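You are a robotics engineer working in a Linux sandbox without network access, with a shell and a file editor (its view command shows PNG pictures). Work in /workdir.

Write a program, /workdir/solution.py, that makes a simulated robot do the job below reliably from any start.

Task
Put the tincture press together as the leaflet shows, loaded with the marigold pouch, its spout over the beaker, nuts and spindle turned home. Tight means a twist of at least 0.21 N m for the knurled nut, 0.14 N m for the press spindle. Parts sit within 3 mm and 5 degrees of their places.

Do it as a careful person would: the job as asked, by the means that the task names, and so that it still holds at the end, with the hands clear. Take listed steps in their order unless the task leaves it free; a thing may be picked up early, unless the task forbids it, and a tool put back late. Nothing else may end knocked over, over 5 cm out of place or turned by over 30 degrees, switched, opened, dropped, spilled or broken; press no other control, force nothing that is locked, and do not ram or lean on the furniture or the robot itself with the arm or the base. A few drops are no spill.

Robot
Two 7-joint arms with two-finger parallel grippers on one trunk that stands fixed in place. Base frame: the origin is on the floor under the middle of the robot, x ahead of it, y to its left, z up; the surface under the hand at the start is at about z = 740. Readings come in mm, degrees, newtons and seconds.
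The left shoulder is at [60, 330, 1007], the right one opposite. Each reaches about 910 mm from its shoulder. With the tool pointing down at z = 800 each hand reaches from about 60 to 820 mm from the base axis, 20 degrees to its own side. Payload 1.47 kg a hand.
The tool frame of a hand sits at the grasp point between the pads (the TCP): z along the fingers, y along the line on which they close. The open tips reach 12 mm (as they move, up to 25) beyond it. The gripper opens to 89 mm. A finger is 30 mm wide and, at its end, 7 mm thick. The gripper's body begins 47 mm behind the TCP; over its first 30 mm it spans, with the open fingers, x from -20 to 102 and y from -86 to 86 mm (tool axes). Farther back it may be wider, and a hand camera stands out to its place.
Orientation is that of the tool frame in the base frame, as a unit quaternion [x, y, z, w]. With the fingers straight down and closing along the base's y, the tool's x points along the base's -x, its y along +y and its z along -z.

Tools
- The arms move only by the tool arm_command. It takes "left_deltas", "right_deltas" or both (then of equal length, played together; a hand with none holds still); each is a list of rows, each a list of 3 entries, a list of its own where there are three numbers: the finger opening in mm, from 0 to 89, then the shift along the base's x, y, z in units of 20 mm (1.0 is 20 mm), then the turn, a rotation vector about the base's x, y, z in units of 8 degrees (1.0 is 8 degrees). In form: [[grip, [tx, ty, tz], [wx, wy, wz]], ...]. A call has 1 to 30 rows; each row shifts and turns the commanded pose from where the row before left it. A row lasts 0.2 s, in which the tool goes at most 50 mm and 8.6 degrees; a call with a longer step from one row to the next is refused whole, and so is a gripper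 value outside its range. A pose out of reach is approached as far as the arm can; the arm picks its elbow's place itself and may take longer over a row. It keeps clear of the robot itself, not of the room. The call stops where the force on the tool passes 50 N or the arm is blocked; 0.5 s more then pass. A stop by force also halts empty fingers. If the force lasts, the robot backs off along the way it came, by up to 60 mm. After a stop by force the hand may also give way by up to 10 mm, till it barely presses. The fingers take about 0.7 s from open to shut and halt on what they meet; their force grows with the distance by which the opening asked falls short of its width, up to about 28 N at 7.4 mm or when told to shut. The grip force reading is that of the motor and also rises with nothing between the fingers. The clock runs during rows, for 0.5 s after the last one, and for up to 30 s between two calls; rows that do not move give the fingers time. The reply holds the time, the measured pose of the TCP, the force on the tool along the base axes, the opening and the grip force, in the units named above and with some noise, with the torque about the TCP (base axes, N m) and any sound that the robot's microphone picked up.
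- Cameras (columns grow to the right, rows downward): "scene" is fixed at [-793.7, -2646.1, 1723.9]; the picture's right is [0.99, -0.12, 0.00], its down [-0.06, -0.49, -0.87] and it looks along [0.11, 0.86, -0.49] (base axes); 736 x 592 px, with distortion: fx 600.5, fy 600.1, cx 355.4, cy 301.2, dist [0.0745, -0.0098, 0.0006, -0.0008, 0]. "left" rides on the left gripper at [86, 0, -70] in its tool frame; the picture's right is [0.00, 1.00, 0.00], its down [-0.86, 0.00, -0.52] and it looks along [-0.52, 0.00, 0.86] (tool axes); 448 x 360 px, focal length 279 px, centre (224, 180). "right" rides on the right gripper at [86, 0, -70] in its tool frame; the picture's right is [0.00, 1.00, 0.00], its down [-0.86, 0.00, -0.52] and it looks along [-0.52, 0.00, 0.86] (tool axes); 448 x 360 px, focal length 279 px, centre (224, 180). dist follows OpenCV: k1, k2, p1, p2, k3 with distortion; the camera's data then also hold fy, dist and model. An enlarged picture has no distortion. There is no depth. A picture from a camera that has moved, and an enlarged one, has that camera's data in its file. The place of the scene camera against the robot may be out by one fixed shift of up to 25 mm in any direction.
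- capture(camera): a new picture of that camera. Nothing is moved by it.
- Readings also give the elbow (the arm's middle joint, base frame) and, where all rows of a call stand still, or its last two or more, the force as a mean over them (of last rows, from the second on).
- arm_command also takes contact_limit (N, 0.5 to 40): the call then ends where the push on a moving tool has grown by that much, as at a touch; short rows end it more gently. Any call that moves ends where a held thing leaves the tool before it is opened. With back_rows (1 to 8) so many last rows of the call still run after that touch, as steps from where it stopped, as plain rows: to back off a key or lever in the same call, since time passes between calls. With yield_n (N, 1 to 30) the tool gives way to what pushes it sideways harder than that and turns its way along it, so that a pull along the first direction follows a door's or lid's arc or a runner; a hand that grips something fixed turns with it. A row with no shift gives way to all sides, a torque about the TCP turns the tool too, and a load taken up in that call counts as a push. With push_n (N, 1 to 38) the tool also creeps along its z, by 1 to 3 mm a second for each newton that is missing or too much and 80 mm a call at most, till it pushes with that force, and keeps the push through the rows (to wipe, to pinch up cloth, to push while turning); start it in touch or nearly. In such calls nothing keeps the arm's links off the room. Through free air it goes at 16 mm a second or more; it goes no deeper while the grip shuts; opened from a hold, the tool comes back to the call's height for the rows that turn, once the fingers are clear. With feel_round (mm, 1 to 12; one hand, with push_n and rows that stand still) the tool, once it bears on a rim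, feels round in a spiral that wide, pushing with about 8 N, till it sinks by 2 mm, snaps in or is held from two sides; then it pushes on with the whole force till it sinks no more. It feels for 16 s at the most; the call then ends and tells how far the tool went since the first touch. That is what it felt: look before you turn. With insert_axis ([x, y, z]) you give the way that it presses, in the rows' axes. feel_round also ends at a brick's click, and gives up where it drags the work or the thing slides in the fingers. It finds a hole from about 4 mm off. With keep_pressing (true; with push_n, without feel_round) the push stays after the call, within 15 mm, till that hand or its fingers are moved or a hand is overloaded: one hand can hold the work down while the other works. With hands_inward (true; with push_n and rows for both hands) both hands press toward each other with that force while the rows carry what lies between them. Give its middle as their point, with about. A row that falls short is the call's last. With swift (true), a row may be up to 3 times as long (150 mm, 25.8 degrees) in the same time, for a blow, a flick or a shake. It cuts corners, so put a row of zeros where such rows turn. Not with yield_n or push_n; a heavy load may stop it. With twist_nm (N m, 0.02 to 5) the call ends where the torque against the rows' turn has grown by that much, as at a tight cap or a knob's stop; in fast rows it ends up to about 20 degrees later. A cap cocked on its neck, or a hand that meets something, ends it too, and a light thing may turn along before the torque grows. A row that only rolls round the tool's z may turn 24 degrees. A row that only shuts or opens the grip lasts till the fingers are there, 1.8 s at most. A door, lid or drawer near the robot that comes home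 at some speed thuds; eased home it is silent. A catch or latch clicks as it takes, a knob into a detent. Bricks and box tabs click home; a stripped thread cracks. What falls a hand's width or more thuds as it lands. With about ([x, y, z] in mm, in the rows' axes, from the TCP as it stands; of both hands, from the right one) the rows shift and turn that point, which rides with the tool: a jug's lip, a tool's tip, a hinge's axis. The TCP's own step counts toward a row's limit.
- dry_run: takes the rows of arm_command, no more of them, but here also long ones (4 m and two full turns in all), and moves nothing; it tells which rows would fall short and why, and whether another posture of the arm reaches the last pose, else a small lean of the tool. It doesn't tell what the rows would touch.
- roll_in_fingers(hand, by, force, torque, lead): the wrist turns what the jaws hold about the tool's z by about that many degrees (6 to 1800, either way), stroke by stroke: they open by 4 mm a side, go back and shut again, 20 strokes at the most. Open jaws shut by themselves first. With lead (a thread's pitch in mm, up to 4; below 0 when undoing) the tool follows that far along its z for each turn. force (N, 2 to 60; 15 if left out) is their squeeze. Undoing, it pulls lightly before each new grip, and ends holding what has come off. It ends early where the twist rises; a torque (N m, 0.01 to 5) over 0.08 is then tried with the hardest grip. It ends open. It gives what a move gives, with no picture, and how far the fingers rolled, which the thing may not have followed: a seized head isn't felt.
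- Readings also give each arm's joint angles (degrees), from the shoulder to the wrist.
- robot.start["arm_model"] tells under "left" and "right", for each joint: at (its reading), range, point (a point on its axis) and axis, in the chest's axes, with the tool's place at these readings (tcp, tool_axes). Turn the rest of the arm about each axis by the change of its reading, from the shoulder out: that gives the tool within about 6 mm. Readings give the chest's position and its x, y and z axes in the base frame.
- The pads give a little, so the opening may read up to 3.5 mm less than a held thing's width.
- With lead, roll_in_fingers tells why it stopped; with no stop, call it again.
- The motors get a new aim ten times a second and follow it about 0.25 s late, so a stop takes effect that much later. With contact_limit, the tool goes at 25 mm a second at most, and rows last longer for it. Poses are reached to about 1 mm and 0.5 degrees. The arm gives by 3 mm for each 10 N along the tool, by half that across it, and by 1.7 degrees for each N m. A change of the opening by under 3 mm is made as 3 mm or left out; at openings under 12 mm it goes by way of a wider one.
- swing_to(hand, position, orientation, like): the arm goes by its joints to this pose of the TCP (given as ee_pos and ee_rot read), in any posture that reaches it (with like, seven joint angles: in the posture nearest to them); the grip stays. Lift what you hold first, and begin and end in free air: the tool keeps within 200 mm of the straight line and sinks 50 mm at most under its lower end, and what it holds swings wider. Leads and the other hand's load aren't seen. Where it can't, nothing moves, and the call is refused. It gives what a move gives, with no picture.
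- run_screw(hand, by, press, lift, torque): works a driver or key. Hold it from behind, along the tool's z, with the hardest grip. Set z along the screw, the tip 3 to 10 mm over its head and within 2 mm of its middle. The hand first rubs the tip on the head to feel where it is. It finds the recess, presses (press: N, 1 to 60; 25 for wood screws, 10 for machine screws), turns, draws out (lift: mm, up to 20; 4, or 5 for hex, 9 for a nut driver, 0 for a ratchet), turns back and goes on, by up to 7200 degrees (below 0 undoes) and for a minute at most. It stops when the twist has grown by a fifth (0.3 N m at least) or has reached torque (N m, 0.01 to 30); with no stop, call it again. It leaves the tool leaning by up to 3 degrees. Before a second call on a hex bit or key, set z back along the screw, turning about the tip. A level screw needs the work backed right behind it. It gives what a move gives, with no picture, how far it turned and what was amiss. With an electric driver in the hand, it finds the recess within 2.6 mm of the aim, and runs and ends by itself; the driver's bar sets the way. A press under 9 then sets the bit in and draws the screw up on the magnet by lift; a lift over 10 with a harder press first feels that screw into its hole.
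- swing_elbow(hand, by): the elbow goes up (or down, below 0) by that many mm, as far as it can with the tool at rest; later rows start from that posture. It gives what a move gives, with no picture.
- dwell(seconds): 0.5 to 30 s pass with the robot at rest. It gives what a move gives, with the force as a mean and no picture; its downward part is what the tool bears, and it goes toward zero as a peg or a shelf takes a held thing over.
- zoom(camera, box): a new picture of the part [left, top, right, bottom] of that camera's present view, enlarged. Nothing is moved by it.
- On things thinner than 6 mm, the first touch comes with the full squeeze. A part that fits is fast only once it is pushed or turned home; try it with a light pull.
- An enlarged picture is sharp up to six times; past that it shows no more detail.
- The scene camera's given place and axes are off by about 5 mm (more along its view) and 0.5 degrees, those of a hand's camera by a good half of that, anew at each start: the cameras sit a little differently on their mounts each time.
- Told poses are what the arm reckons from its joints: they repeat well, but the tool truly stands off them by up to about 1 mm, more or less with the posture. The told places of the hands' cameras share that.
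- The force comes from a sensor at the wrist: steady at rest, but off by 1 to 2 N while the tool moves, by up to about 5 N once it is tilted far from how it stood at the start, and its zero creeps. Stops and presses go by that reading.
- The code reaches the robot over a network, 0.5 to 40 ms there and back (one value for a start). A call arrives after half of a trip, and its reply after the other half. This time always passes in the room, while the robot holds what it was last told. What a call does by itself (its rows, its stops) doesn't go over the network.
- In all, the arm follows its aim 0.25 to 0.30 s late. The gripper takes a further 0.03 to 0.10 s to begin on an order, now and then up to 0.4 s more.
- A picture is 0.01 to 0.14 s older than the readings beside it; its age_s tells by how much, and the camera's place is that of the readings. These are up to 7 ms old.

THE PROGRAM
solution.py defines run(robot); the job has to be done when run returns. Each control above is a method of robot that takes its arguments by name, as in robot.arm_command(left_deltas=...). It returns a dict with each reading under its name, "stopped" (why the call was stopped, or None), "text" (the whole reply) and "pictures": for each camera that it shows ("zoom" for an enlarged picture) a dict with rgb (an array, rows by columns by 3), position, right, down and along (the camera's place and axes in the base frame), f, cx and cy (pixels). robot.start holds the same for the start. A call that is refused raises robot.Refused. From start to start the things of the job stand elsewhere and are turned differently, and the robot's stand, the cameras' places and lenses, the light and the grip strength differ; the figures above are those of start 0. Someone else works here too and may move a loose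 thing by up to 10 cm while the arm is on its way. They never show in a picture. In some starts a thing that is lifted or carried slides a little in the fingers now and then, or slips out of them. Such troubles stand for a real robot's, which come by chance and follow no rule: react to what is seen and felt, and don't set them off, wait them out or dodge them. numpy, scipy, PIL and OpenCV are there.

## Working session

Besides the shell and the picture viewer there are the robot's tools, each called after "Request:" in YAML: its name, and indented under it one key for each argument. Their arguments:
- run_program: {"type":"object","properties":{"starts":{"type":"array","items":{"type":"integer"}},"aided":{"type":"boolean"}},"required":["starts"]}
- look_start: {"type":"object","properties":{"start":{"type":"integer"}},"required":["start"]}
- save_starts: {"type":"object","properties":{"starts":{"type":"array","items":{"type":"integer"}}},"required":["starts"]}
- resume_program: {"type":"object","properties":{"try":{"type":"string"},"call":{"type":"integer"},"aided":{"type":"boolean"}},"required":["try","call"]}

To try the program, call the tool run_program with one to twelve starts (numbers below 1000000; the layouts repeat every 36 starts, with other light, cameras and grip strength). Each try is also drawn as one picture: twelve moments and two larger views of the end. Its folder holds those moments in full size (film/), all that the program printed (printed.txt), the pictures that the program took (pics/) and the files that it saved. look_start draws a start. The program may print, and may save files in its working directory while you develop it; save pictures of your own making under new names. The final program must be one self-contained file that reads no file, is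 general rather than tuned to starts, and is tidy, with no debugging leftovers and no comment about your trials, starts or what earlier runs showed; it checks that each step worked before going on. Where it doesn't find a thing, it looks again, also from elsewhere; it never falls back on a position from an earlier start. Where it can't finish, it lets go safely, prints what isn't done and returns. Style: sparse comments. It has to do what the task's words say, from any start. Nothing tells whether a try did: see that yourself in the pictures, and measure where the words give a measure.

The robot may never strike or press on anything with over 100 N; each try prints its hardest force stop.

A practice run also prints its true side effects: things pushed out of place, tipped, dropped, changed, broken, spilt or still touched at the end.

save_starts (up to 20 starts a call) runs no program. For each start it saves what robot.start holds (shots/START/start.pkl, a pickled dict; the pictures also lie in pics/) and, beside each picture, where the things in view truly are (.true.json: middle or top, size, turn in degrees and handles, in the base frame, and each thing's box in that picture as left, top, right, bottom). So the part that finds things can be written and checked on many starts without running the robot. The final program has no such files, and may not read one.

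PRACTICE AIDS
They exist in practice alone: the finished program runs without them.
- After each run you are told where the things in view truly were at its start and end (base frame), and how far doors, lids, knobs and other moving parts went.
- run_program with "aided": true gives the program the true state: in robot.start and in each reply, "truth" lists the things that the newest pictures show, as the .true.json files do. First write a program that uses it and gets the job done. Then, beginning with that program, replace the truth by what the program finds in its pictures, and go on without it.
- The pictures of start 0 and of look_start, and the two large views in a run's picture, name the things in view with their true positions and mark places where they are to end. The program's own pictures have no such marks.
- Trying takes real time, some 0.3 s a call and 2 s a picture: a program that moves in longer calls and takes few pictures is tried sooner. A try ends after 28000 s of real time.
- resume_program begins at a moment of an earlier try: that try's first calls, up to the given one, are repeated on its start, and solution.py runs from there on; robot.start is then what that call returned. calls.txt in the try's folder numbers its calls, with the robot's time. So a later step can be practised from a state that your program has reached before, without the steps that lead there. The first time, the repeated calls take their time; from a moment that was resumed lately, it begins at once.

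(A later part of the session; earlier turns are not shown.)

```bash
cd /workdir; ls; ls dev src; wc -l src/*; cat dev/build.sh
```

```text
__pycache__
dev
pics
runs
shots
solution.py
src
start0
dev:
L.sh
ba.py
base.py
build.sh
collect.py
collect2.py
curves.py
data.py
data2.py
e1.py
e2.py
e3.py
e4.py
e5.py
e6.py
e7.py
e8.py
e9.py
exp.py
exp2.py
fing.pkl
fing.py
go.py
hook.py
joint.pkl
joint.py
kin.py
lay.py
lib.py
m24.pkl
mont.py
mounts.pkl
rect.py
showlog.sh
src_before_righting
t1.py
t10.py
t11.py
t12.py
t13.py
t14.py
t15.py
t16.py
t17.py
t18.py
t19.py
t2.py
t20.py
t21.py
t22.py
t23.py
t24.py
t3.py
t4.py
t5.py
t6.py
t7.py
t8.py
t9.py
tw.py
view.py

src:
a_head.py
b_shape.py
c_parts.py
d_see.py
e_arm.py
f_plan.py
g_bench.py
h_job.py
i_run.py
  110 src/a_head.py
  135 src/b_shape.py
  183 src/c_parts.py
  400 src/d_see.py
  173 src/e_arm.py
  160 src/f_plan.py
  154 src/g_bench.py
  496 src/h_job.py
   16 src/i_run.py
 1827 total
#!/bin/bash
# build.sh FILE...: sources + hooks + given dev files; build.sh final: tidy program
cd /workdir
if [ "$1" = final ]; then cat src/*.py | grep -v '# DEV$' > solution.py
else cat src/*.py dev/hook.py "$@" > solution.py; fi
python -m py_compile solution.py && wc -l solution.py
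```

```bash
cd /workdir; cat src/a_head.py src/b_shape.py src/c_parts.py
```

```text
"""Assembles the tincture press.  Lengths are in mm, angles in degrees, poses are 4 x 4 matrices."""
import collections
import functools
import itertools
from dataclasses import dataclass

import cv2
import numpy as np
from scipy import ndimage
from scipy.spatial.transform import Rotation

TABLE = 740.0
UP = np.array([0.0, 0.0, 1.0])


class Trouble(Exception):
    """A step did not work."""


class Lost(Trouble):
    """A loose part is not where it was thought to be."""


# ---------------------------------------------------------------- poses

def pose(position=(0, 0, 0), turn=(0, 0, 0)):
    """A pose from a position and a rotation vector, or a stack of poses from stacks of them."""
    position, turn = np.broadcast_arrays(np.asarray(position, float), np.asarray(turn, float))
    T = np.tile(np.eye(4), (*position.shape[:-1], 1, 1))
    T[..., :3, :3] = Rotation.from_rotvec(np.radians(turn).reshape(-1, 3)).as_matrix().reshape(T[..., :3, :3].shape)
    T[..., :3, 3] = position
    return T


def spin(angle):
    return pose(turn=np.multiply.outer(angle, UP))


def tool_pose(position, yaw, tilt=0.0, roll=0.0):
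    """Fingers down, the camera's side toward yaw; tilt swings the finger tips toward that side."""
    T = spin(yaw) @ pose(turn=np.multiply.outer(tilt, (0, -1, 0)))
    return pose(position) @ T @ pose(turn=np.multiply.outer(np.add(roll, 180), (1, 0, 0)))


def tool_angles(T):
    yaw, pitch, roll = Rotation.from_matrix(T[:3, :3]).as_euler("ZYX", degrees=True)
    return np.array([yaw, -pitch, wrap(roll - 180)])


def inverse(T):
    return np.linalg.inv(T)


def apply(T, points):
    return np.asarray(points, float) @ np.swapaxes(T[..., :3, :3], -1, -2) + (T[:, None] if T.ndim > 2 else T)[..., :3, 3]


def raised(T, height):
    return pose(height * UP) @ T


def turned(T, turn, about):
    return pose(about, turn) @ pose(-np.asarray(about)) @ T


def turn_between(A, B):
    return Rotation.from_matrix(B[:3, :3] @ A[:3, :3].T).as_rotvec(degrees=True)


def bearing(v):
    return np.degrees(np.arctan2(v[..., 1], v[..., 0]))


def yaw_of(T):
    return bearing(T[..., :3, 0])


def lean_of(T):
    return float(np.degrees(np.arccos(np.clip(T[2, 2], -1, 1))))


def upright(T):
    return T[2, 2] > 0.9


def wrap(angle, period=360.0):
    return (angle + period / 2) % period - period / 2


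def heading(angle):
    a = np.radians(angle)
    return np.stack([np.cos(a), np.sin(a), 0 * a], -1)


def length(v):
    return np.linalg.norm(v, axis=-1)


def unit(v):
    return v / np.maximum(length(v), 1e-9)[..., None]


def grid(*axes):
    return np.stack(np.meshgrid(*axes, indexing="ij"), -1).reshape(-1, len(axes)).astype(float)


def span(reach, step):
    return np.arange(-reach, reach + step / 2, step)


# ---------------------------------------------------------------- shapes

class Shape:
    """A part in its own frame (origin at the middle of its foot): solids, and the edges that a picture shows."""

    def __init__(self, glass=False, details=None, beneath=None):
        self.drums, self.boxes, self.walls, self.sides, self.curves = [], [], [], [], []
        self.glass, self.details, self.beneath = glass, details, beneath

    def drum(self, radius, z0, z1, bore=0.0, at=(0, 0)):
        self.drums.append((*at, bore, radius, z0, z1))
        return self

    def box(self, x0, x1, y0, y1, z0, z1):
        self.boxes.append(np.sort([[x0, y0, z0], [x1, y1, z1]], 0).astype(float))
        return self

    def ring(self, radius, z, at=(0, 0), arc=(0, 360)):
        count = int(np.clip(radius * 3, 24, 72) * (arc[1] - arc[0]) / 360)
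        out = heading(arc[0] + (np.arange(count) + 0.5) / count * (arc[1] - arc[0]))
        self.curves.append((radius * out + [*at, z], np.cross(UP, out)))
        return self

    def line(self, a, b, spacing=3.0):
        a, b = np.array([a, b], float)
        count = max(3, int(length(b - a) / spacing))
        self.curves.append((a + (np.arange(count)[:, None] + 0.5) / count * (b - a), np.tile(unit(b - a), (count, 1))))
        return self

    def square(self, half, z):
        for out in heading(np.arange(4) * 90):
            middle, along = half * out + z * UP, 0.75 * half * np.cross(UP, out)
            self.line(middle - along, middle + along, half / 6)
        return self

    def side(self, a, b, z0, z1):
        """An upright face that runs from a to b with the solid on its left; its outline counts as an edge."""
        self.sides.append((*Shape().line((*a, 0), (*b, 0), 5).curves[0], z0, z1))
        return self

    def wall(self, radius, z0, z1, at=(0, 0)):
        self.walls.append((*at, radius, z0, z1))
        return self

    def edges(self, eye, close=False, tipped=False):
        """Points and tangents of the edges as seen from eye; some show only from close by, or when it has tipped over."""
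        curves = self.curves + [more.edges(eye) for more, shown in ((self.details, close), (self.beneath, tipped)) if more and shown]
        for points, tangents, z0, z1 in self.sides:
            facing = np.cross(tangents[0], UP) @ (eye - points[0]) > 0
            curves.append((points + (z0 if facing else z1) * UP, tangents))
        for x, y, radius, z0, z1 in self.walls:
            away = eye[:2] - (x, y)
            if length(away) > 1.6 * radius:
                zs = np.linspace(z0, z1, int(np.clip((z1 - z0) / 2, 5, 20)))
                for out in heading(bearing(away) + np.degrees(np.arccos(radius / length(away))) * np.array([-1, 1])):
                    curves.append(((x, y, 0) + radius * out + zs[:, None] * UP, np.tile(UP, (len(zs), 1))))
        return np.vstack([c[0] for c in curves]), np.vstack([c[1] for c in curves])

    def hides(self, points, eye, grow):
        """Which of the points its solids, grown by so much, hide from eye."""
        hidden = np.zeros(len(points), bool)
        if self.glass:
            return hidden
        ray = eye - points
        ray = np.where(np.abs(ray) < 1e-9, 1e-9, ray)
        for low, high in self.boxes:
            a, b = (low - grow - points) / ray, (high + grow - points) / ray
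            enter, leave = np.minimum(a, b).max(1), np.maximum(a, b).min(1)
            hidden |= (enter < leave) & (leave > 0) & (enter < 1)
        for x, y, bore, radius, z0, z1 in self.drums:
            a, b = (z0 - grow - points[:, 2]) / ray[:, 2], (z1 + grow - points[:, 2]) / ray[:, 2]
            enter, leave = np.maximum(np.minimum(a, b), 0), np.minimum(np.maximum(a, b), 1)
            start, way = points[:, :2] - (x, y), ray[:, :2]
            nearest = np.clip(-(start * way).sum(1) / (way * way).sum(1), enter, np.maximum(enter, leave))
            near, r0, r1 = (length(start + t[:, None] * way) for t in (nearest, enter, leave))
            hidden |= (enter < leave) & (near < radius + grow) & (np.maximum(r0, r1) > (bore - grow if bore else -1))
        return hidden

    def prisms(self, T):
        """The solids at pose T as rows of x, y, yaw, half sizes, radius, bore and top."""
        if not upright(T):
            corners = apply(T, self.corners())
            middle, size, yaw = cv2.minAreaRect(corners[:, :2].astype(np.float32))
            return np.array([[*middle, yaw, size[0] / 2, size[1] / 2, 0, 0, corners[:, 2].max()]])
        rows = [(x, y, z1, 0, 0, radius, bore) for x, y, bore, radius, _, z1 in self.drums]
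        rows += [(*(low + high)[:2] / 2, high[2], *(high - low)[:2] / 2, 0, 0) for low, high in self.boxes]
        rows = np.array(rows, float)
        tops = apply(T, rows[:, :3])
        return np.column_stack([tops[:, :2], np.full(len(rows), yaw_of(T)), rows[:, 3:], tops[:, 2]])

    def corners(self):
        points = [(x, y, z) + radius * heading(np.linspace(0, 360, 4 * int(2 + radius / 8), endpoint=False))
                  for x, y, _, radius, *ends in self.drums for z in ends]
        points += [grid(*(np.linspace(a, b, 2 + int((b - a) / 15)) for a, b in zip(low, high))) for low, high in self.boxes]
        return np.vstack(points)


def finger_reach(gap):
    """How far the finger tips stand beyond the TCP."""
    return np.sqrt(55 ** 2 - (np.clip(gap, 0, 89) / 2 - 8.985) ** 2) - 30.04


def finger_shape(gap):
    shape, y, z = Shape(), gap / 2, finger_reach(gap)
    lines = [((-12, 0.12, -1.4), (11, 0.12, -1.4), 1.4), ((-14.5, 0.12, -5), (-14.5, 0.12, -34), 1.4),
             ((16.13, 7.04, -4), (16.13, 7.04, -9 if gap > 70 else -12 if gap > 30 else -26), 0.6),
             ((16.13, 2.8, -2.66), (16.13, 6.2, -2.66), 0.35)]
    if gap < 60:
        lines.append(((7.83, 14.07, -12), (7.83, 14.07, -30), 1.5))
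    if gap < 30:
        lines.append(((7.83, 9.5, -11.47), (7.83, 12.3, -11.47), 0.35))
    for s in (-1, 1):
        for a, b, spacing in lines:
            shape.line(np.add(a, (0, y, z)) * (1, s, 1), np.add(b, (0, y, z)) * (1, s, 1), spacing)
        shape.box(-15, 16, s * y, s * (y + 7), z - 45, z - 1)
        shape.box(-8, 8, s * (y + 7), s * (y + 14), z - 45, z - 11)
        shape.box(-14, 14, s * (y + 2), s * (y + 16), -75, z - 38)
        shape.box(-14, 14, s * (y + 2), s * (y + 50), -75, z - 48)
    return shape


def gripper_balls(gap):
    """The gripper and its camera as rows of x, y, z and radius in the tool frame."""
    y, z = gap / 2, finger_reach(gap)
    half = [grid((-16, -8, 0, 8, 16), (y, y + 7), z - np.array([0, 12, 24, 36]), [0]),
            grid((-8, 0, 8), [y + 14], z - np.array([9, 19, 29]), [0]),
            np.linspace((0, y + 9, z - 44, 14), (0, 42 + 0.38 * gap, -41 - 0.3 * gap, 14), 4),
            np.linspace((0, 42 + 0.38 * gap, -41 - 0.3 * gap, 14), (0, 40, -100, 14), 4)[1:],
            [(4, 30, -70, 25), (4, 10, -70, 25), (0, 16, -110, 38), (0, 16, -135, 38)]]
    half = np.vstack(half)
    middle = [[(-45, 0, -92, 20), (-45, 0, -110, 20), (93, 0, -80, 23), (72, 0, -95, 14), (52, 0, -110, 14)],
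              grid([0], [0], np.arange(-160, -281, -30), [43])]
    return np.vstack([half, half * (1, -1, 1, 1), *middle])


# ---------------------------------------------------------------- the parts

RODS = ((0, 72), (0, -72))
ROD_TOP = 211.4
FULLY = 89


@dataclass(eq=False)
class Kind:
    name: str
    shape: Shape
    radius: float = 0   # of the room that it takes on the table
    rings: list = ()    # radius and height of the circles that it is spotted by
    probe: tuple = ()   # radius and height of the circle where its colour is read
    tint: tuple = ()    # log of red to green and of blue to green against the table's, and their scatter
    period: float = 0   # the turn after which it looks the same; 0 if it is round
    width: float = 0    # between the fingers
    squeeze: float = 3.2  # by which the opening asked falls short of that
    low: float = 0      # of the finger tips above its foot
    lift: float = 45    # till it is free of where it stood
    stand: float = 0    # of its foot above the table, in the rack
    rack: Shape = None  # the piece of the rack that it stands in
    lies: tuple = ()    # the tilts at which it comes to rest when it has tipped over
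    waists: list = ()   # height and width of where it is gripped then; it is stood up by the first

    def lying(self, tilt, yaw, middle):
        """Its pose when it rests on the table at this tilt."""
        T = spin(yaw) @ pose(turn=(0, tilt, 0))
        corners = apply(T, self.shape.corners())
        return pose((*(middle - (corners.min(0) + corners.max(0)) / 2)[:2], TABLE - corners[:, 2].min())) @ T


def base_shape():
    shape = Shape().drum(33, 0, 58).drum(40, 0, 16).box(-45, 50, -97, 97, 0, 13).box(-112, 0, -42, 42, 0, 13)
    shape.ring(33, 58).ring(40, 14).ring(22, 16, (-80.3, 0)).ring(24.8, 16, (-80.3, 0))
    shape.side((50, -76), (50, 76), 0, 13).side((-112, 24), (-112, -24), 0, 13)
    shape.side((28, 97), (-34, 97), 0, 13).side((-34, -97), (28, -97), 0, 13)
    shape.side((-49, 92), (-104, 43), 0, 13).side((-104, -43), (-49, -92), 0, 13)
    for at in RODS:
        shape.drum(10.9, 0, 58, at=at).ring(10.9, 58, at)
    return shape


def pan_shape():
    shape = Shape().drum(52.3, 0, 4).drum(52.3, 0, 20, 51).drum(4, 0, 11.5).box(-73, -52, -6.2, 6.2, 2, 12)
    shape.ring(52.25, 20.1, arc=(-170, 170)).ring(50.8, 20.1, arc=(-170, 170)).ring(2.7, 12).ring(4.05, 11.1)
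    for s, at in zip((1, -1), RODS):
        shape.drum(12, 0, 5, 4.5, at).box(-8, 8, s * 52, s * 66, 0, 5)
        shape.ring(12, 5, at, (s * 90 - 125, s * 90 + 125)).ring(4.35, 5, at)
        for y, z in ((6.25, 11.8), (5, 11.8), (6.2, 2.3)):
            shape.line((-55, s * y, z), (-72, s * y, z), 1.5)
    return shape


def bar_shape():
    shape = Shape().box(-14, 14, -88, 88, 0, 16).drum(12, 16, 24, 6.4).ring(12, 24).ring(7.8, 24)
    for s, at in zip((1, -1), RODS):
        shape.ring(4.6, 16, at).side((s * 13.9, -s * 84), (s * 13.9, s * 84), 0, 16).side((s * 11, s * 88), (-s * 11, s * 88), 0, 16)
    return shape


def wheel_shape():
    shape = Shape().drum(38, 2, 8, 30).drum(35, 0, 10, 33).box(-12, 12, -12, 12, 0, 20)
    shape.ring(39, 5).ring(29, 5).square(12, 20).square(7.3, 20)
    for out in heading(np.arange(4) * 90):
        for across in (-4, 4):
            shape.line(*(r * out + across * np.cross(UP, out) + 5 * UP for r in (14, 27)))
    return shape


def drain_shape():
    grooves = round_shape(26, 12, [(r + step, 12) for r in (9.6, 13.6, 17.6, 21.6) for step in (0, 1.35)])
    shape = Shape(details=grooves, beneath=Shape().ring(25.3, 0).ring(5.5, 0))
    return shape.drum(26, 0, 12).ring(25, 12).ring(4.4, 12).wall(25.6, 1, 11)


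def pouch_shape():
    shape = Shape(beneath=Shape().ring(19.8, 0)).drum(23.5, 6, 36).drum(19.5, 0, 42)
    return shape.ring(24.3, 28).ring(19.8, 42.3).wall(24.3, 12, 30)


def plate_shape():
    shape = round_shape(26, 8, [(26, 8), (26, 0.5), (11.9, 24), (7.8, 24), (12, 8)])
    return shape.drum(12, 8, 24, 5.5).wall(12, 9, 23)


def nut_shape():
    shape = Shape(beneath=Shape().ring(8.8, 0).ring(4.3, 0)).drum(13.5, 5, 15).drum(13, 5, 16, 4.3).drum(9, 0, 5)
    return shape.ring(13.05, 16).ring(4.3, 16).ring(13.7, 5).wall(14, 6, 14)


def spindle_shape():
    shape = Shape(beneath=Shape().ring(5, 0.5).wall(5, 2, 34).wall(6, 59, 83))
    shape.drum(5, 0, 57).drum(6, 57, 85).drum(13.5, 85, 99).drum(4.9, 99, 115)
    return shape.ring(13.7, 99).ring(13.8, 85.5).wall(14, 86, 98).wall(5, 36, 55)


def head_shape():
    shape = Shape().box(-4.9, 4.9, -4.9, 4.9, 0, 16).square(5, 16.2).square(5, 0)
    for corner in 5 * np.sqrt(2) * heading(45 + np.arange(4) * 90):
        shape.line(corner + 2 * UP, corner + 15 * UP, 2)
    return shape


def round_shape(radius, height, rings, bore=0.0, wall=None, glass=False):
    shape = Shape(glass).drum(radius, 0, height, bore)
    for ring in rings:
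        shape.ring(*ring)
    return shape.wall(radius, *wall) if wall else shape


GREY = (-0.15, 0.15, 0.2)
GOLD = (-0.03, -0.7, 0.2)
BASE = Kind("press base", base_shape(), 100, [(33, 58), (40, 14)], (22, 58), (-0.7, 0.1, 0.2), 360)
ROD = Kind("rod", Shape().drum(3.84, 58, ROD_TOP - 1).ring(3, ROD_TOP).wall(3.84, 120, 182).wall(4, 189, 207))
BEAKER = Kind("beaker", round_shape(21, 38, [(21, 38), (19.45, 38), (21, 0.5)], wall=(2, 36), glass=True), 21,
              [(20.2, 38)], (10, 10), (-0.05, 0.05, 0.25), width=41.3, low=21, lies=(90,), waists=[(22, 41.3)])
PAN = Kind("juice pan", pan_shape(), 60, [(52, 20)], (30, 4), GREY, 360, width=4.9, squeeze=FULLY, low=6)
DRAIN = Kind("drain plate", drain_shape(), 26, [(25.3, 12), (4.4, 12)], (24, 12), GREY,
             width=51.3, low=2.5, lies=(90, 180), waists=[(6, 51.3)])
BASKET = Kind("press basket", round_shape(29, 62, [(29.1, 62), (26.8, 62), (29, 0)], 26.7, (4, 58)), 29,
              [(28, 62)], (28, 62), GREY, width=57.5, low=42, lies=(90,), waists=[(36, 57.5)])
POUCH = Kind("marigold pouch", pouch_shape(), 25, [(23.5, 32)], (12, 42), (-0.05, -0.25, 0.12),
             width=46.5, squeeze=8, low=28, lies=(90,), waists=[(22, 46.5)])
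PLATE = Kind("pressing plate", plate_shape(), 26, [(26, 8), (12, 24), (8, 24)], (20, 8), GREY,
             width=23.7, low=10, lies=(131, 180), waists=[(4, 51.3)])
TUBE = Kind("spacer tube", round_shape(9, 112, [(8.9, 112), (5.85, 112), (9, 0)], 4.7, (6, 108)), 9,
            [(9, 112), (5.5, 112)], (7.5, 112), GREY, width=17.6, squeeze=FULLY, low=91, lift=55, stand=8,
            rack=Shape().box(-22, 22, -28, 28, -8, 0).drum(4, 0, 55), lies=(90,), waists=[(90, 17.6), (56, 17.6), (20, 17.6)])
BAR = Kind("crossbar", bar_shape(), 20, [(12, 24), (7.5, 24)], (10, 24), GOLD, 180, width=28, squeeze=4.5, low=2.5)
NUT = Kind("knurled nut", nut_shape(), 14, [(13.5, 16), (4.3, 16)], (9, 16), GOLD,
           width=27.7, low=3.5, lies=(90, 180), waists=[(10.5, 27.7)])
SPINDLE = Kind("press spindle", spindle_shape(), 14, [(13.7, 99)], (10.5, 99), GREY, width=27.7, squeeze=FULLY, low=83, stand=4,
               rack=Shape().box(-25, 25, -25, 25, -4, 32), lies=(84.3,), waists=[(92, 27.7), (38, 9.8)])
HEAD = Kind("square head of the spindle", head_shape(), period=90)
WHEEL = Kind("handwheel", wheel_shape(), 39, [(39, 5), (29, 5)], (34, 9), (0.9, 0.15, 0.3), 90, width=23.9, low=11.5)


@dataclass(eq=False)
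class Step:
    kind: Kind
    onto: Kind
    seat: tuple         # of its foot in the frame of that part, where it is let go
    depth: float        # that it slides on
    sink: float = 0     # that it goes on from there, by its weight or its thread
    pitch: float = 0
    tight: float = 0    # N m


LEAFLET = (
    Step(BEAKER, BASE, (-80.3, 0, 14), 4),
    Step(PAN, BASE, (0, 0, 58), ROD_TOP - 58),
    Step(DRAIN, PAN, (0, 0, 4), 8),
    Step(BASKET, DRAIN, (0, 0, 0), 12),
    Step(POUCH, BASKET, (0, 0, 34), 28, 22),
    Step(PLATE, BASKET, (0, 0, 54), 8),
    *(Step(TUBE, BASE, (*at, 63), ROD_TOP - 63) for at in RODS),
    Step(BAR, BASE, (0, 0, 175), ROD_TOP - 175),
    *(Step(NUT, BASE, (*at, 198.5), ROD_TOP - 198.5, 7.5, 1.25, 0.21) for at in RODS),
    Step(SPINDLE, BAR, (0, 0, -34), 58, 11.8, 3, 0.14),
    Step(WHEEL, HEAD, (0, 0, 0), 16),
)


class Part:
    def __init__(self, kind, place):
        self.kind, self.shape, self.place = kind, kind.shape, place

    @property
    def at(self):
        return self.place[:3, 3]

    @property
    def turning(self):
        """Whether a turn about the upright changes its looks."""
        return bool(self.kind.period or abs(self.place[2, 2]) < 0.9)

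    def outline(self, margin):
        """Points round the part, so far out."""
        points = apply(self.place, self.shape.edges(np.array([500.0, 0.0, 500.0]), tipped=not upright(self.place))[0][::3])
        return (points[:, None] + margin * heading(yaw_of(self.place) + np.arange(0, 360, 90))).reshape(-1, 3)
```

```bash
cd /workdir; cat src/d_see.py
```

```text
# ---------------------------------------------------------------- pictures

def sample(image, pixels):
    flat = pixels.reshape(-1, 2).astype(np.float32)
    rows = np.resize(flat, (-(-len(flat) // 1000), 1000, 2))
    values = cv2.remap(image, rows, None, cv2.INTER_LINEAR, borderMode=cv2.BORDER_REPLICATE)
    return values.reshape(len(rows) * 1000, -1)[:len(flat)].reshape(*pixels.shape[:-1], -1)


def edge_field(tone, blur):
    """Cosine and sine of twice the direction across the edge at each pixel, fading where it is faint."""
    smooth = cv2.GaussianBlur(tone, (0, 0), blur)
    gx, gy = (cv2.Sobel(smooth, -1, *order, scale=1 / 8) for order in ((1, 0), (0, 1)))
    xx, yy, xy = (np.einsum("ijk,ijk->ij", a, b) for a, b in ((gx, gx), (gy, gy), (gx, gy)))
    field = cv2.GaussianBlur(np.dstack([xx - yy, 2 * xy, xx + yy]), (0, 0), blur)
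    return field[..., :2] / (field[..., 2:] + 0.05 / (0.64 + blur ** 2))


def chroma(rgb):
    logs = np.log(rgb.astype(np.float32) + 4)
    return logs[..., ::2] - logs[..., 1:2]


class Picture:
    def __init__(self, data, arm):
        self.rgb, self.f = data["rgb"], data["f"]
        self.centre = np.array([data["cx"], data["cy"]]) - 0.5
        self.arm, self.tool, self.fingers = arm, arm.tool, finger_shape(arm.gap)
        self.load, self.grasp = arm.load, arm.grasp
        self.fields = {}

    def tone(self):
        return cv2.GaussianBlur(np.sqrt(self.rgb.astype(np.float32) + 4), (0, 0), 0.8)

    @property
    def camera(self):
        return self.tool @ self.arm.camera @ self.arm.mount

    @property
    def eye(self):
        return self.camera[:3, 3]

    def project(self, points):
        local = (points - self.eye) @ self.camera[:3, :3]
        return self.centre + self.f * local[..., :2] / np.maximum(local[..., 2:], 1.0)

    def lift(self, pixels, z):
        """The points at height z that these pixels show."""
        flat = (np.asarray(pixels, float) - self.centre) / self.f
        rays = np.concatenate([flat, np.ones_like(flat[..., :1])], -1) @ self.camera[:3, :3].T
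        return self.eye + rays * ((z - self.eye[2]) / np.minimum(rays[..., 2:], -0.05))

    def scale(self, point):
        """Pixels to the mm at this point."""
        return self.f / max((point - self.eye) @ self.camera[:3, 2], 20.0)

    def inside(self, pixels):
        return ((pixels > 4) & (pixels < np.array(self.rgb.shape[1::-1]) - 5)).all(-1)

    def shows(self, points, parts=()):
        """Which of the points lie in view and behind neither the fingers, what they hold, nor one of the parts."""
        seen = self.inside(self.project(points))
        solids = [(self.fingers, self.tool, 0.8), *((part.shape, part.place, -0.4) for part in parts)]
        if self.load and self.load not in parts:
            solids.append((self.load.shape, self.tool @ self.grasp, 1.5))
        for shape, place, grow in solids:
            if seen.any():
                back = inverse(place)
                seen[seen] = ~shape.hides(apply(back, points[seen]), apply(back, self.eye), grow)
        return seen

    def edges_of(self, parts, others=()):
        points, tangents = [], []
        for part in parts:
            p, t = part.shape.edges(apply(inverse(part.place), self.eye), self.scale(part.at) > 2.5, not upright(part.place))
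            points.append(apply(part.place, p))
            tangents.append(t @ part.place[:3, :3].T)
        points, tangents = np.vstack(points), np.vstack(tangents)
        seen = self.shows(points, [*parts, *(other for other in others if other not in parts)])
        return points[seen], tangents[seen]

    def normals(self, points, tangents):
        along = unit(self.project(points + 0.2 * tangents) - self.project(points))
        return np.stack([-along[..., 1], along[..., 0]], -1)

    def support(self, points, tangents, blur):
        """For each edge point, from -1 to 1, how well an edge of the picture runs within about blur mm of it."""
        blur = float(np.clip(np.round(blur * self.scale(points.reshape(-1, 3).mean(0))), 0.6, 12))
        if blur not in self.fields:
            self.fields[blur] = edge_field(self.tone, blur)
        field, (x, y) = sample(self.fields[blur], self.project(points)), np.moveaxis(self.normals(points, tangents), -1, 0)
        return field[..., 0] * (x * x - y * y) + field[..., 1] * 2 * x * y

    def find_edges(self, pixels, normals, reach):
        """The strongest edge within reach pixels along each normal: its offset and its strength."""
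        step = max(0.5, reach / 16)
        offsets = span(reach + 2 * step, step)
        along = np.stack([normals[:, 1], -normals[:, 0]], 1)
        probes = pixels[:, None] + offsets[:, None] * normals[:, None]
        profile = sum(sample(self.tone, probes + k * along[:, None]) for k in (-1.5, 0, 1.5)) / 3
        slope = length(profile[:, 2:] - profile[:, :-2]) / (2 * step)
        before, here, after = slope[:, :-2], slope[:, 1:-1], slope[:, 2:]
        peak = (here >= before) & (here > after)
        offsets = offsets[2:-2]
        best = np.argmax(peak * np.sqrt(here) * np.exp(-0.5 * (offsets / (0.7 * reach)) ** 2), 1)
        a, b, c = (v[np.arange(len(best)), best] for v in (before, here, after))
        shift = np.clip(0.5 * (a - c) / np.minimum(a - 2 * b + c, -1e-6), -0.5, 0.5)
        return offsets[best] + shift * step, np.where(peak.any(1), b, 0.0)


def adjust(model, spread, reaches):
    """Finds the small change that lays a model's edges on those of the pictures.

    model(change) gives a list of (picture, place, tangents), where place(change) gives the edge points; spread is
    how large each entry of the change is expected to be; reaches are the search widths in mm, one for each round.
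    Returns the change and the share of the edge points that agree with it.
    """
    spread = np.array(spread, float)
    change = np.zeros(len(spread))
    free = np.flatnonzero(spread)
    agree = 0.0
    for reach in reaches:
        found = []
        for picture, place, tangents in model(change):
            if len(tangents) < 6:
                continue
            points = place(change)
            pixels, normals = picture.project(points), picture.normals(points, tangents)
            scale = picture.scale(points.mean(0))
            width = max(reach * scale, 2.0)
            offset, strength = picture.find_edges(pixels, normals, width)
            moved = [picture.project(place(change + 0.02 * np.eye(len(change))[k])) - pixels for k in free]
            slope = np.stack([(m * normals).sum(1) for m in moved], 1) / 0.02 / scale
            clear = strength ** 2 / (strength ** 2 + 0.12 ** 2)
            found.append((offset / scale, slope, clear, clear / (1 + len(points) / 60), np.full(len(points), width / scale)))
        if not found:
            return change, 0.0
        miss, slope, clear, weight, size = (np.concatenate(column) for column in zip(*found))
        step = np.zeros(len(free))
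        for narrowing in (0.8, 0.5, 0.35, 0.25):
            w = weight / (1 + ((miss - slope @ step) / (narrowing * size)) ** 2) ** 2 / (0.6 * size) ** 2
            normal = slope.T @ (slope * w[:, None]) + np.diag(spread[free] ** -2.0)
            step = np.linalg.solve(normal, slope.T @ (w * miss) - change[free] / spread[free] ** 2)
        change[free] += step
        agree = float(np.mean((np.abs(miss - slope @ step) < 0.55 * size) & (clear > 0.3)))
    return change, agree


def refine(parts, pictures, others, spread, reaches=(2, 1.2, 0.7, 0.5), frame=None):
    """Moves the parts as one body, by shifts and turns in frame, till they fit the pictures; returns how well."""
    frame = pose(parts[0].at) if frame is None else frame
    starts = [inverse(frame) @ part.place for part in parts]

    def move(change):
        there = frame @ pose(change[:3], change[3:])
        for part, start in zip(parts, starts):
            part.place = there @ start
        return there

    def model(change):
        back = inverse(move(change))
        for picture in pictures:
            points, tangents = picture.edges_of(parts, others)
            yield picture, lambda c, home=apply(back, points): apply(frame @ pose(c[:3], c[3:]), home), tangents

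    change, agree = adjust(model, spread, reaches)
    move(change)
    return agree


def rate(parts, pictures, others, motions, blur):
    """How well the pictures bear out the parts' edges after each of these motions."""
    total, count = np.zeros(len(motions)), 10
    for picture in pictures:
        points, tangents = picture.edges_of(parts, others)
        if len(points):
            thin = 1 + len(points) * len(motions) // 150000
            turn = np.swapaxes(motions[:, :3, :3], 1, 2)
            total += thin * picture.support(apply(motions, points[::thin]), tangents[::thin] @ turn, blur).sum(1)
            count += len(points)
    return total / count


def search(parts, pictures, others, changes, blur, frame=None):
    """Moves the parts by the best of these changes (shifts and turns in frame), the smaller where two fit alike."""
    frame = pose(parts[0].at) if frame is None else frame
    motions = frame @ pose(changes[:, :3], changes[:, 3:]) @ inverse(frame)
    best = np.argmax(rate(parts, pictures, others, motions, blur) - 0.005 * length(changes))
    for part in parts:
        part.place = motions[best] @ part.place


def calibrate(arm, finger_views, press=(), press_views=()):
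    """Corrects the camera's place on the hand from pictures of the fingers and, if given, of the press."""
    def remounted(picture, change):
        return picture.camera @ inverse(pose(change[..., :3], change[..., 3:6])) @ inverse(picture.camera)

    def fingers(picture):
        points, tangents = picture.fingers.edges(picture.eye)
        points, tangents = apply(picture.tool, points), tangents @ picture.tool[:3, :3].T
        inside = picture.inside(picture.project(points))
        return points[inside], tangents[inside]

    def shifted(change):
        return press[0].place @ pose(change[6:9], change[9] * UP) @ inverse(press[0].place)

    def model(_):
        for picture in finger_views:
            points, tangents = fingers(picture)
            yield picture, lambda c, view=picture, p=points: apply(remounted(view, c), p), tangents
        for picture in press_views:
            points, tangents = picture.edges_of(press)
            yield picture, lambda c, view=picture, p=points: apply(remounted(view, c) @ shifted(c), p), tangents

    if not press:
        changes, rating = grid(span(7, 1), span(7, 1), span(12, 2), [0], [0], [0]), 0
        for picture in finger_views:
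            points, tangents = fingers(picture)
            rating += picture.support(apply(remounted(picture, changes), points[::2]), tangents[::2], 0.4).sum(1)
        arm.mount = pose(changes[rating.argmax(), :3])
    spread = [2, 2, 3, 0.3, 0.3, 0.3] + [3, 3, 3, 1] * bool(press)
    change, agree = adjust(model, spread, (3, 2, 1.2, 0.8, 0.5, 0.4, 0.4)[0 if press else 2:])
    arm.mount = arm.mount @ pose(change[:3], change[3:6])
    if press:
        motion = shifted(change)
        for part in press:
            part.place = motion @ part.place
    return agree


def flat_changes(reach, step, turns=(0,)):
    return grid(span(reach, step), span(reach, step), [0], [0], [0], turns)


# ---------------------------------------------------------------- finding the parts

CELL = 1.25
NEAR_CORNER, FAR_CORNER = np.array([140, -700]), np.array([1060, 720])


def plane(low, high, z, cell):
    xs, ys = (np.arange(a, b, cell) for a, b in zip(low, high))
    return grid(xs, ys, [z]).reshape(len(xs), len(ys), 3)


def ring_kernels(radius):
    half = int(radius / CELL) + 3
    down, across = np.mgrid[-half:half + 1, -half:half + 1] * CELL
    weight, angle = np.exp(-0.5 * ((np.hypot(down, across) - radius) / 0.8) ** 2), 2 * np.arctan2(down, across)
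    return [(weight * wave(angle) / weight.sum()).astype(np.float32) for wave in (np.cos, np.sin)]


def probe_points(part):
    radius, z = part.kind.probe
    return apply(part.place, z * UP + radius * heading(np.arange(0, 360, 15)))


def tint_miss(part, picture):
    """How far the colour at the part's place is from its kind's, in units of its scatter."""
    tint = np.median(chroma(sample(picture.rgb, picture.project(probe_points(part)))), 0) - picture.arm.table_tint
    return length(tint - part.kind.tint[:2]) / part.kind.tint[2]


def ring_centres(kind, picture):
    """Upright parts whose circles the picture shows, with a score for each."""
    (rows, columns), floor = picture.rgb.shape[:2], TABLE + kind.stand
    corners = picture.lift(grid((0, columns), (0, rows)), floor + kind.rings[0][1])[:, :2]
    low, high = np.maximum(NEAR_CORNER - kind.rings[0][0], corners.min(0)), np.minimum(FAR_CORNER + kind.rings[0][0], corners.max(0))
    if (high - low).min() < 2 * kind.rings[0][0]:
        return []
    response = 0
    for z, rings in itertools.groupby(kind.rings, key=lambda ring: ring[1]):
        points = plane(low, high, floor + z, CELL)
        pixels = picture.project(points)
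        field = edge_field(sample(picture.tone, pixels), 0.6) * picture.inside(pixels)[..., None]
        kernels = [ring_kernels(radius) for radius, _ in rings]
        response += sum(cv2.filter2D(field[..., k], -1, pair[k], borderType=cv2.BORDER_CONSTANT)
                        for pair in kernels for k in (0, 1)) / len(kind.rings)
    peaks = np.argwhere((response == cv2.dilate(response, np.ones((13, 13), np.uint8))) & (response > 0.3))
    peaks = sorted(map(tuple, peaks), key=lambda peak: -response[peak])[:25]
    parts = [Part(kind, pose((*points[peak][:2], floor))) for peak in peaks]
    return [(response[peak] - 0.04 * tint_miss(part, picture) ** 2, part) for peak, part in zip(peaks, parts)]


def crowds(part, other):
    """Whether the part would stand inside the other."""
    solids = other.shape.prisms(other.place)
    solids[:, 6] = 0
    return gaps(np.array([[*part.at[:2], 0.0, 0.0]]), solids).min() < 0.7 * min(part.kind.radius, 50)


def rating(parts, pictures, others, blur=0.4):
    return rate(parts, pictures, others, np.eye(4)[None], blur)[0]


def locate(parts, pictures, others, reach=0, sag=0):
    """Fits parts, as one body, within reach (and sag in height) of where they were; returns their rating."""
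    turning = parts[0].turning
    if reach:
        search(parts, pictures, others, flat_changes(reach, 1.5, span(6 * turning, 3)), 1.2)
    search(parts, pictures, others, flat_changes(2.4, 0.4), 0.3)
    refine(parts, pictures, others, (1, 1, sag, 0, 0, turning * (2 if reach else 0.5)), (1.2, 0.8, 0.5, 0.5))
    return rating(parts, pictures, others)


def locate_load(arm, pictures):
    """Measures how the load sits in the fingers, where it may have slid and swung; returns its rating."""
    part, turning, fits = arm.load, bool(arm.load.kind.period), []
    pads, before = pose(apply(arm.tool, (0, 0, finger_reach(arm.gap) - 8))) @ spin(yaw_of(arm.tool)), arm.tool @ arm.grasp
    across = grid(span(2, 0.5), span(1, 0.5), [0], [0], [0], span(2.4 * turning, 0.8)), 0.3
    slid = grid(span(5, 0.5), [0], np.arange(-8, 2, 0.5), [0], [0], [0]), 0.3
    swung = grid(span(9, 1.5), [0], np.arange(-12, 5, 1.5), [0], span(16, 4), [0]), 1.2
    closer = grid(span(2.5, 0.5), [0], span(2.5, 0.5), [0], span(3, 1.5), [0]), 0.3
    for searches in ([across], [slid, across], [swung, closer, across]):
        part.place, loose = before, len(searches) > 1
        for changes, blur in searches:
            search([part], pictures, [], changes, blur, pads)
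        refine([part], pictures, [], (1, 0.5, 0.5 + loose, 0.5, 0.7 + loose, turning), (1.2, 0.8, 0.5, 0.5), pads)
        moved = length(part.at - before[:3, 3]) + 2 * length(turn_between(before, part.place))
        fits.append((rating([part], pictures, []), 0.03 * loose + 0.006 * moved, part.place))
    score, _, part.place = max(fits, key=lambda fit: fit[0] - fit[1])
    log("load", part.kind.name, *(fit[0] for fit in fits), vec(inverse(pads) @ part.place @ inverse(before) @ pads), off(part)); keep(pictures[-1], "load", part)  # DEV
    arm.grasp = inverse(arm.tool) @ part.place
    return score


def face(part, pictures, blur):
    """Turns a part to the yaw that its edges bear out best."""
    places = part.place @ spin(np.arange(0, part.kind.period or 1, 3))
    part.place = max(places, key=lambda place: rating([Part(part.kind, place)], pictures, [], blur))


def views_of(part, pictures, others):
    return [view for view in pictures if view.shows(probe_points(part), others).mean() > 0.7]


def verify(part, pictures, others):
    """Fits a likely part to each picture that shows it, and leaves it at the typical place; returns its score."""
    fits = []
    for view in views_of(part, pictures, others):
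        seen = Part(part.kind, part.place)
        refine([seen], [view], others, (3, 3, 0, 0, 0, 3 * part.turning), (4, 2, 1.2))
        fits.append((rating([seen], [view], others, 0.6), tint_miss(seen, view), *seen.at, turn_between(part.place, seen.place)[2]))
    if not fits:
        return 0
    typical = np.median(fits, 0)
    part.place = pose(typical[2:5], typical[5] * UP) @ pose(-part.at) @ part.place
    return typical[0] - 0.02 * np.min(fits, 0)[1] ** 2


def spot_standing(kind, pictures, others):
    """Likely upright parts of this kind."""
    marks = [(*mark, picture) for picture in pictures for mark in ring_centres(kind, picture)]
    found = []
    for _, part, picture in sorted(marks, key=lambda mark: -mark[0]):
        if len(found) < 5 and all(length(part.at - old.at) > 8 for old in found) and not any(crowds(part, other) for other in others):
            face(part, [picture], 1.5)
            found.append(part)
    return found


def spot_lying(kind, tilt, patch, pictures, others, blur):
    """The part that fits best of those that lie at this tilt with their middle on a point of the patch."""
    motions, fits = pose(patch - patch.mean(0)), []
    for yaw in range(0, 360 if tilt % 180 else kind.period or 1, 6):
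        place = kind.lying(tilt, yaw, patch.mean(0))
        ratings = rate([Part(kind, place)], pictures, others, motions, blur)
        fits.append((ratings.max(), motions[ratings.argmax()] @ place))
    return Part(kind, max(fits, key=lambda fit: fit[0])[1])


def take_stock(kinds, likely, pictures, known):
    """Those of the likely parts that the pictures bear out, the clearest first, one for each of the kinds at most."""
    wanted, found = list(kinds), []
    for score, part in sorted(((verify(part, pictures, known), part) for part in likely), key=lambda pair: -pair[0]):
        if score > 0.42 and part.kind in wanted and not any(crowds(part, other) for other in known + found):
            log("spotted", part.kind.name, score, part.at, yaw_of(part.place), lean_of(part.place))  # DEV
            wanted.remove(part.kind)
            found.append(part)
    return found


def table_tint(pictures):
    points = plane((480, -300), (700, 300), TABLE, 8).reshape(-1, 3)
    return np.median(np.vstack([chroma(sample(view.rgb, view.project(points)))[view.shows(points)] for view in pictures]), 0)


def bare_table(cells, pictures):
    """Which cells belong to the stretch of smooth, table-coloured surface that the pictures show."""
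    points, bare = cells.reshape(-1, 3), False
    for picture in pictures:
        pixels, smooth = picture.project(points), cv2.GaussianBlur(picture.rgb, (0, 0), 1.2)
        texture = cv2.morphologyEx(np.log(smooth + np.float32(4)), cv2.MORPH_GRADIENT, np.ones((9, 9), np.uint8))
        plain = length(chroma(sample(smooth, pixels)) - picture.arm.table_tint) < 0.17
        bare = bare | (picture.shows(points) & plain & (sample(texture, pixels).max(1) < 0.2))
    labels, _ = ndimage.label(ndimage.binary_opening(bare.reshape(cells.shape[:2]), np.ones((3, 3))))
    return labels == np.bincount(labels.ravel(), minlength=2)[1:].argmax() + 1
```

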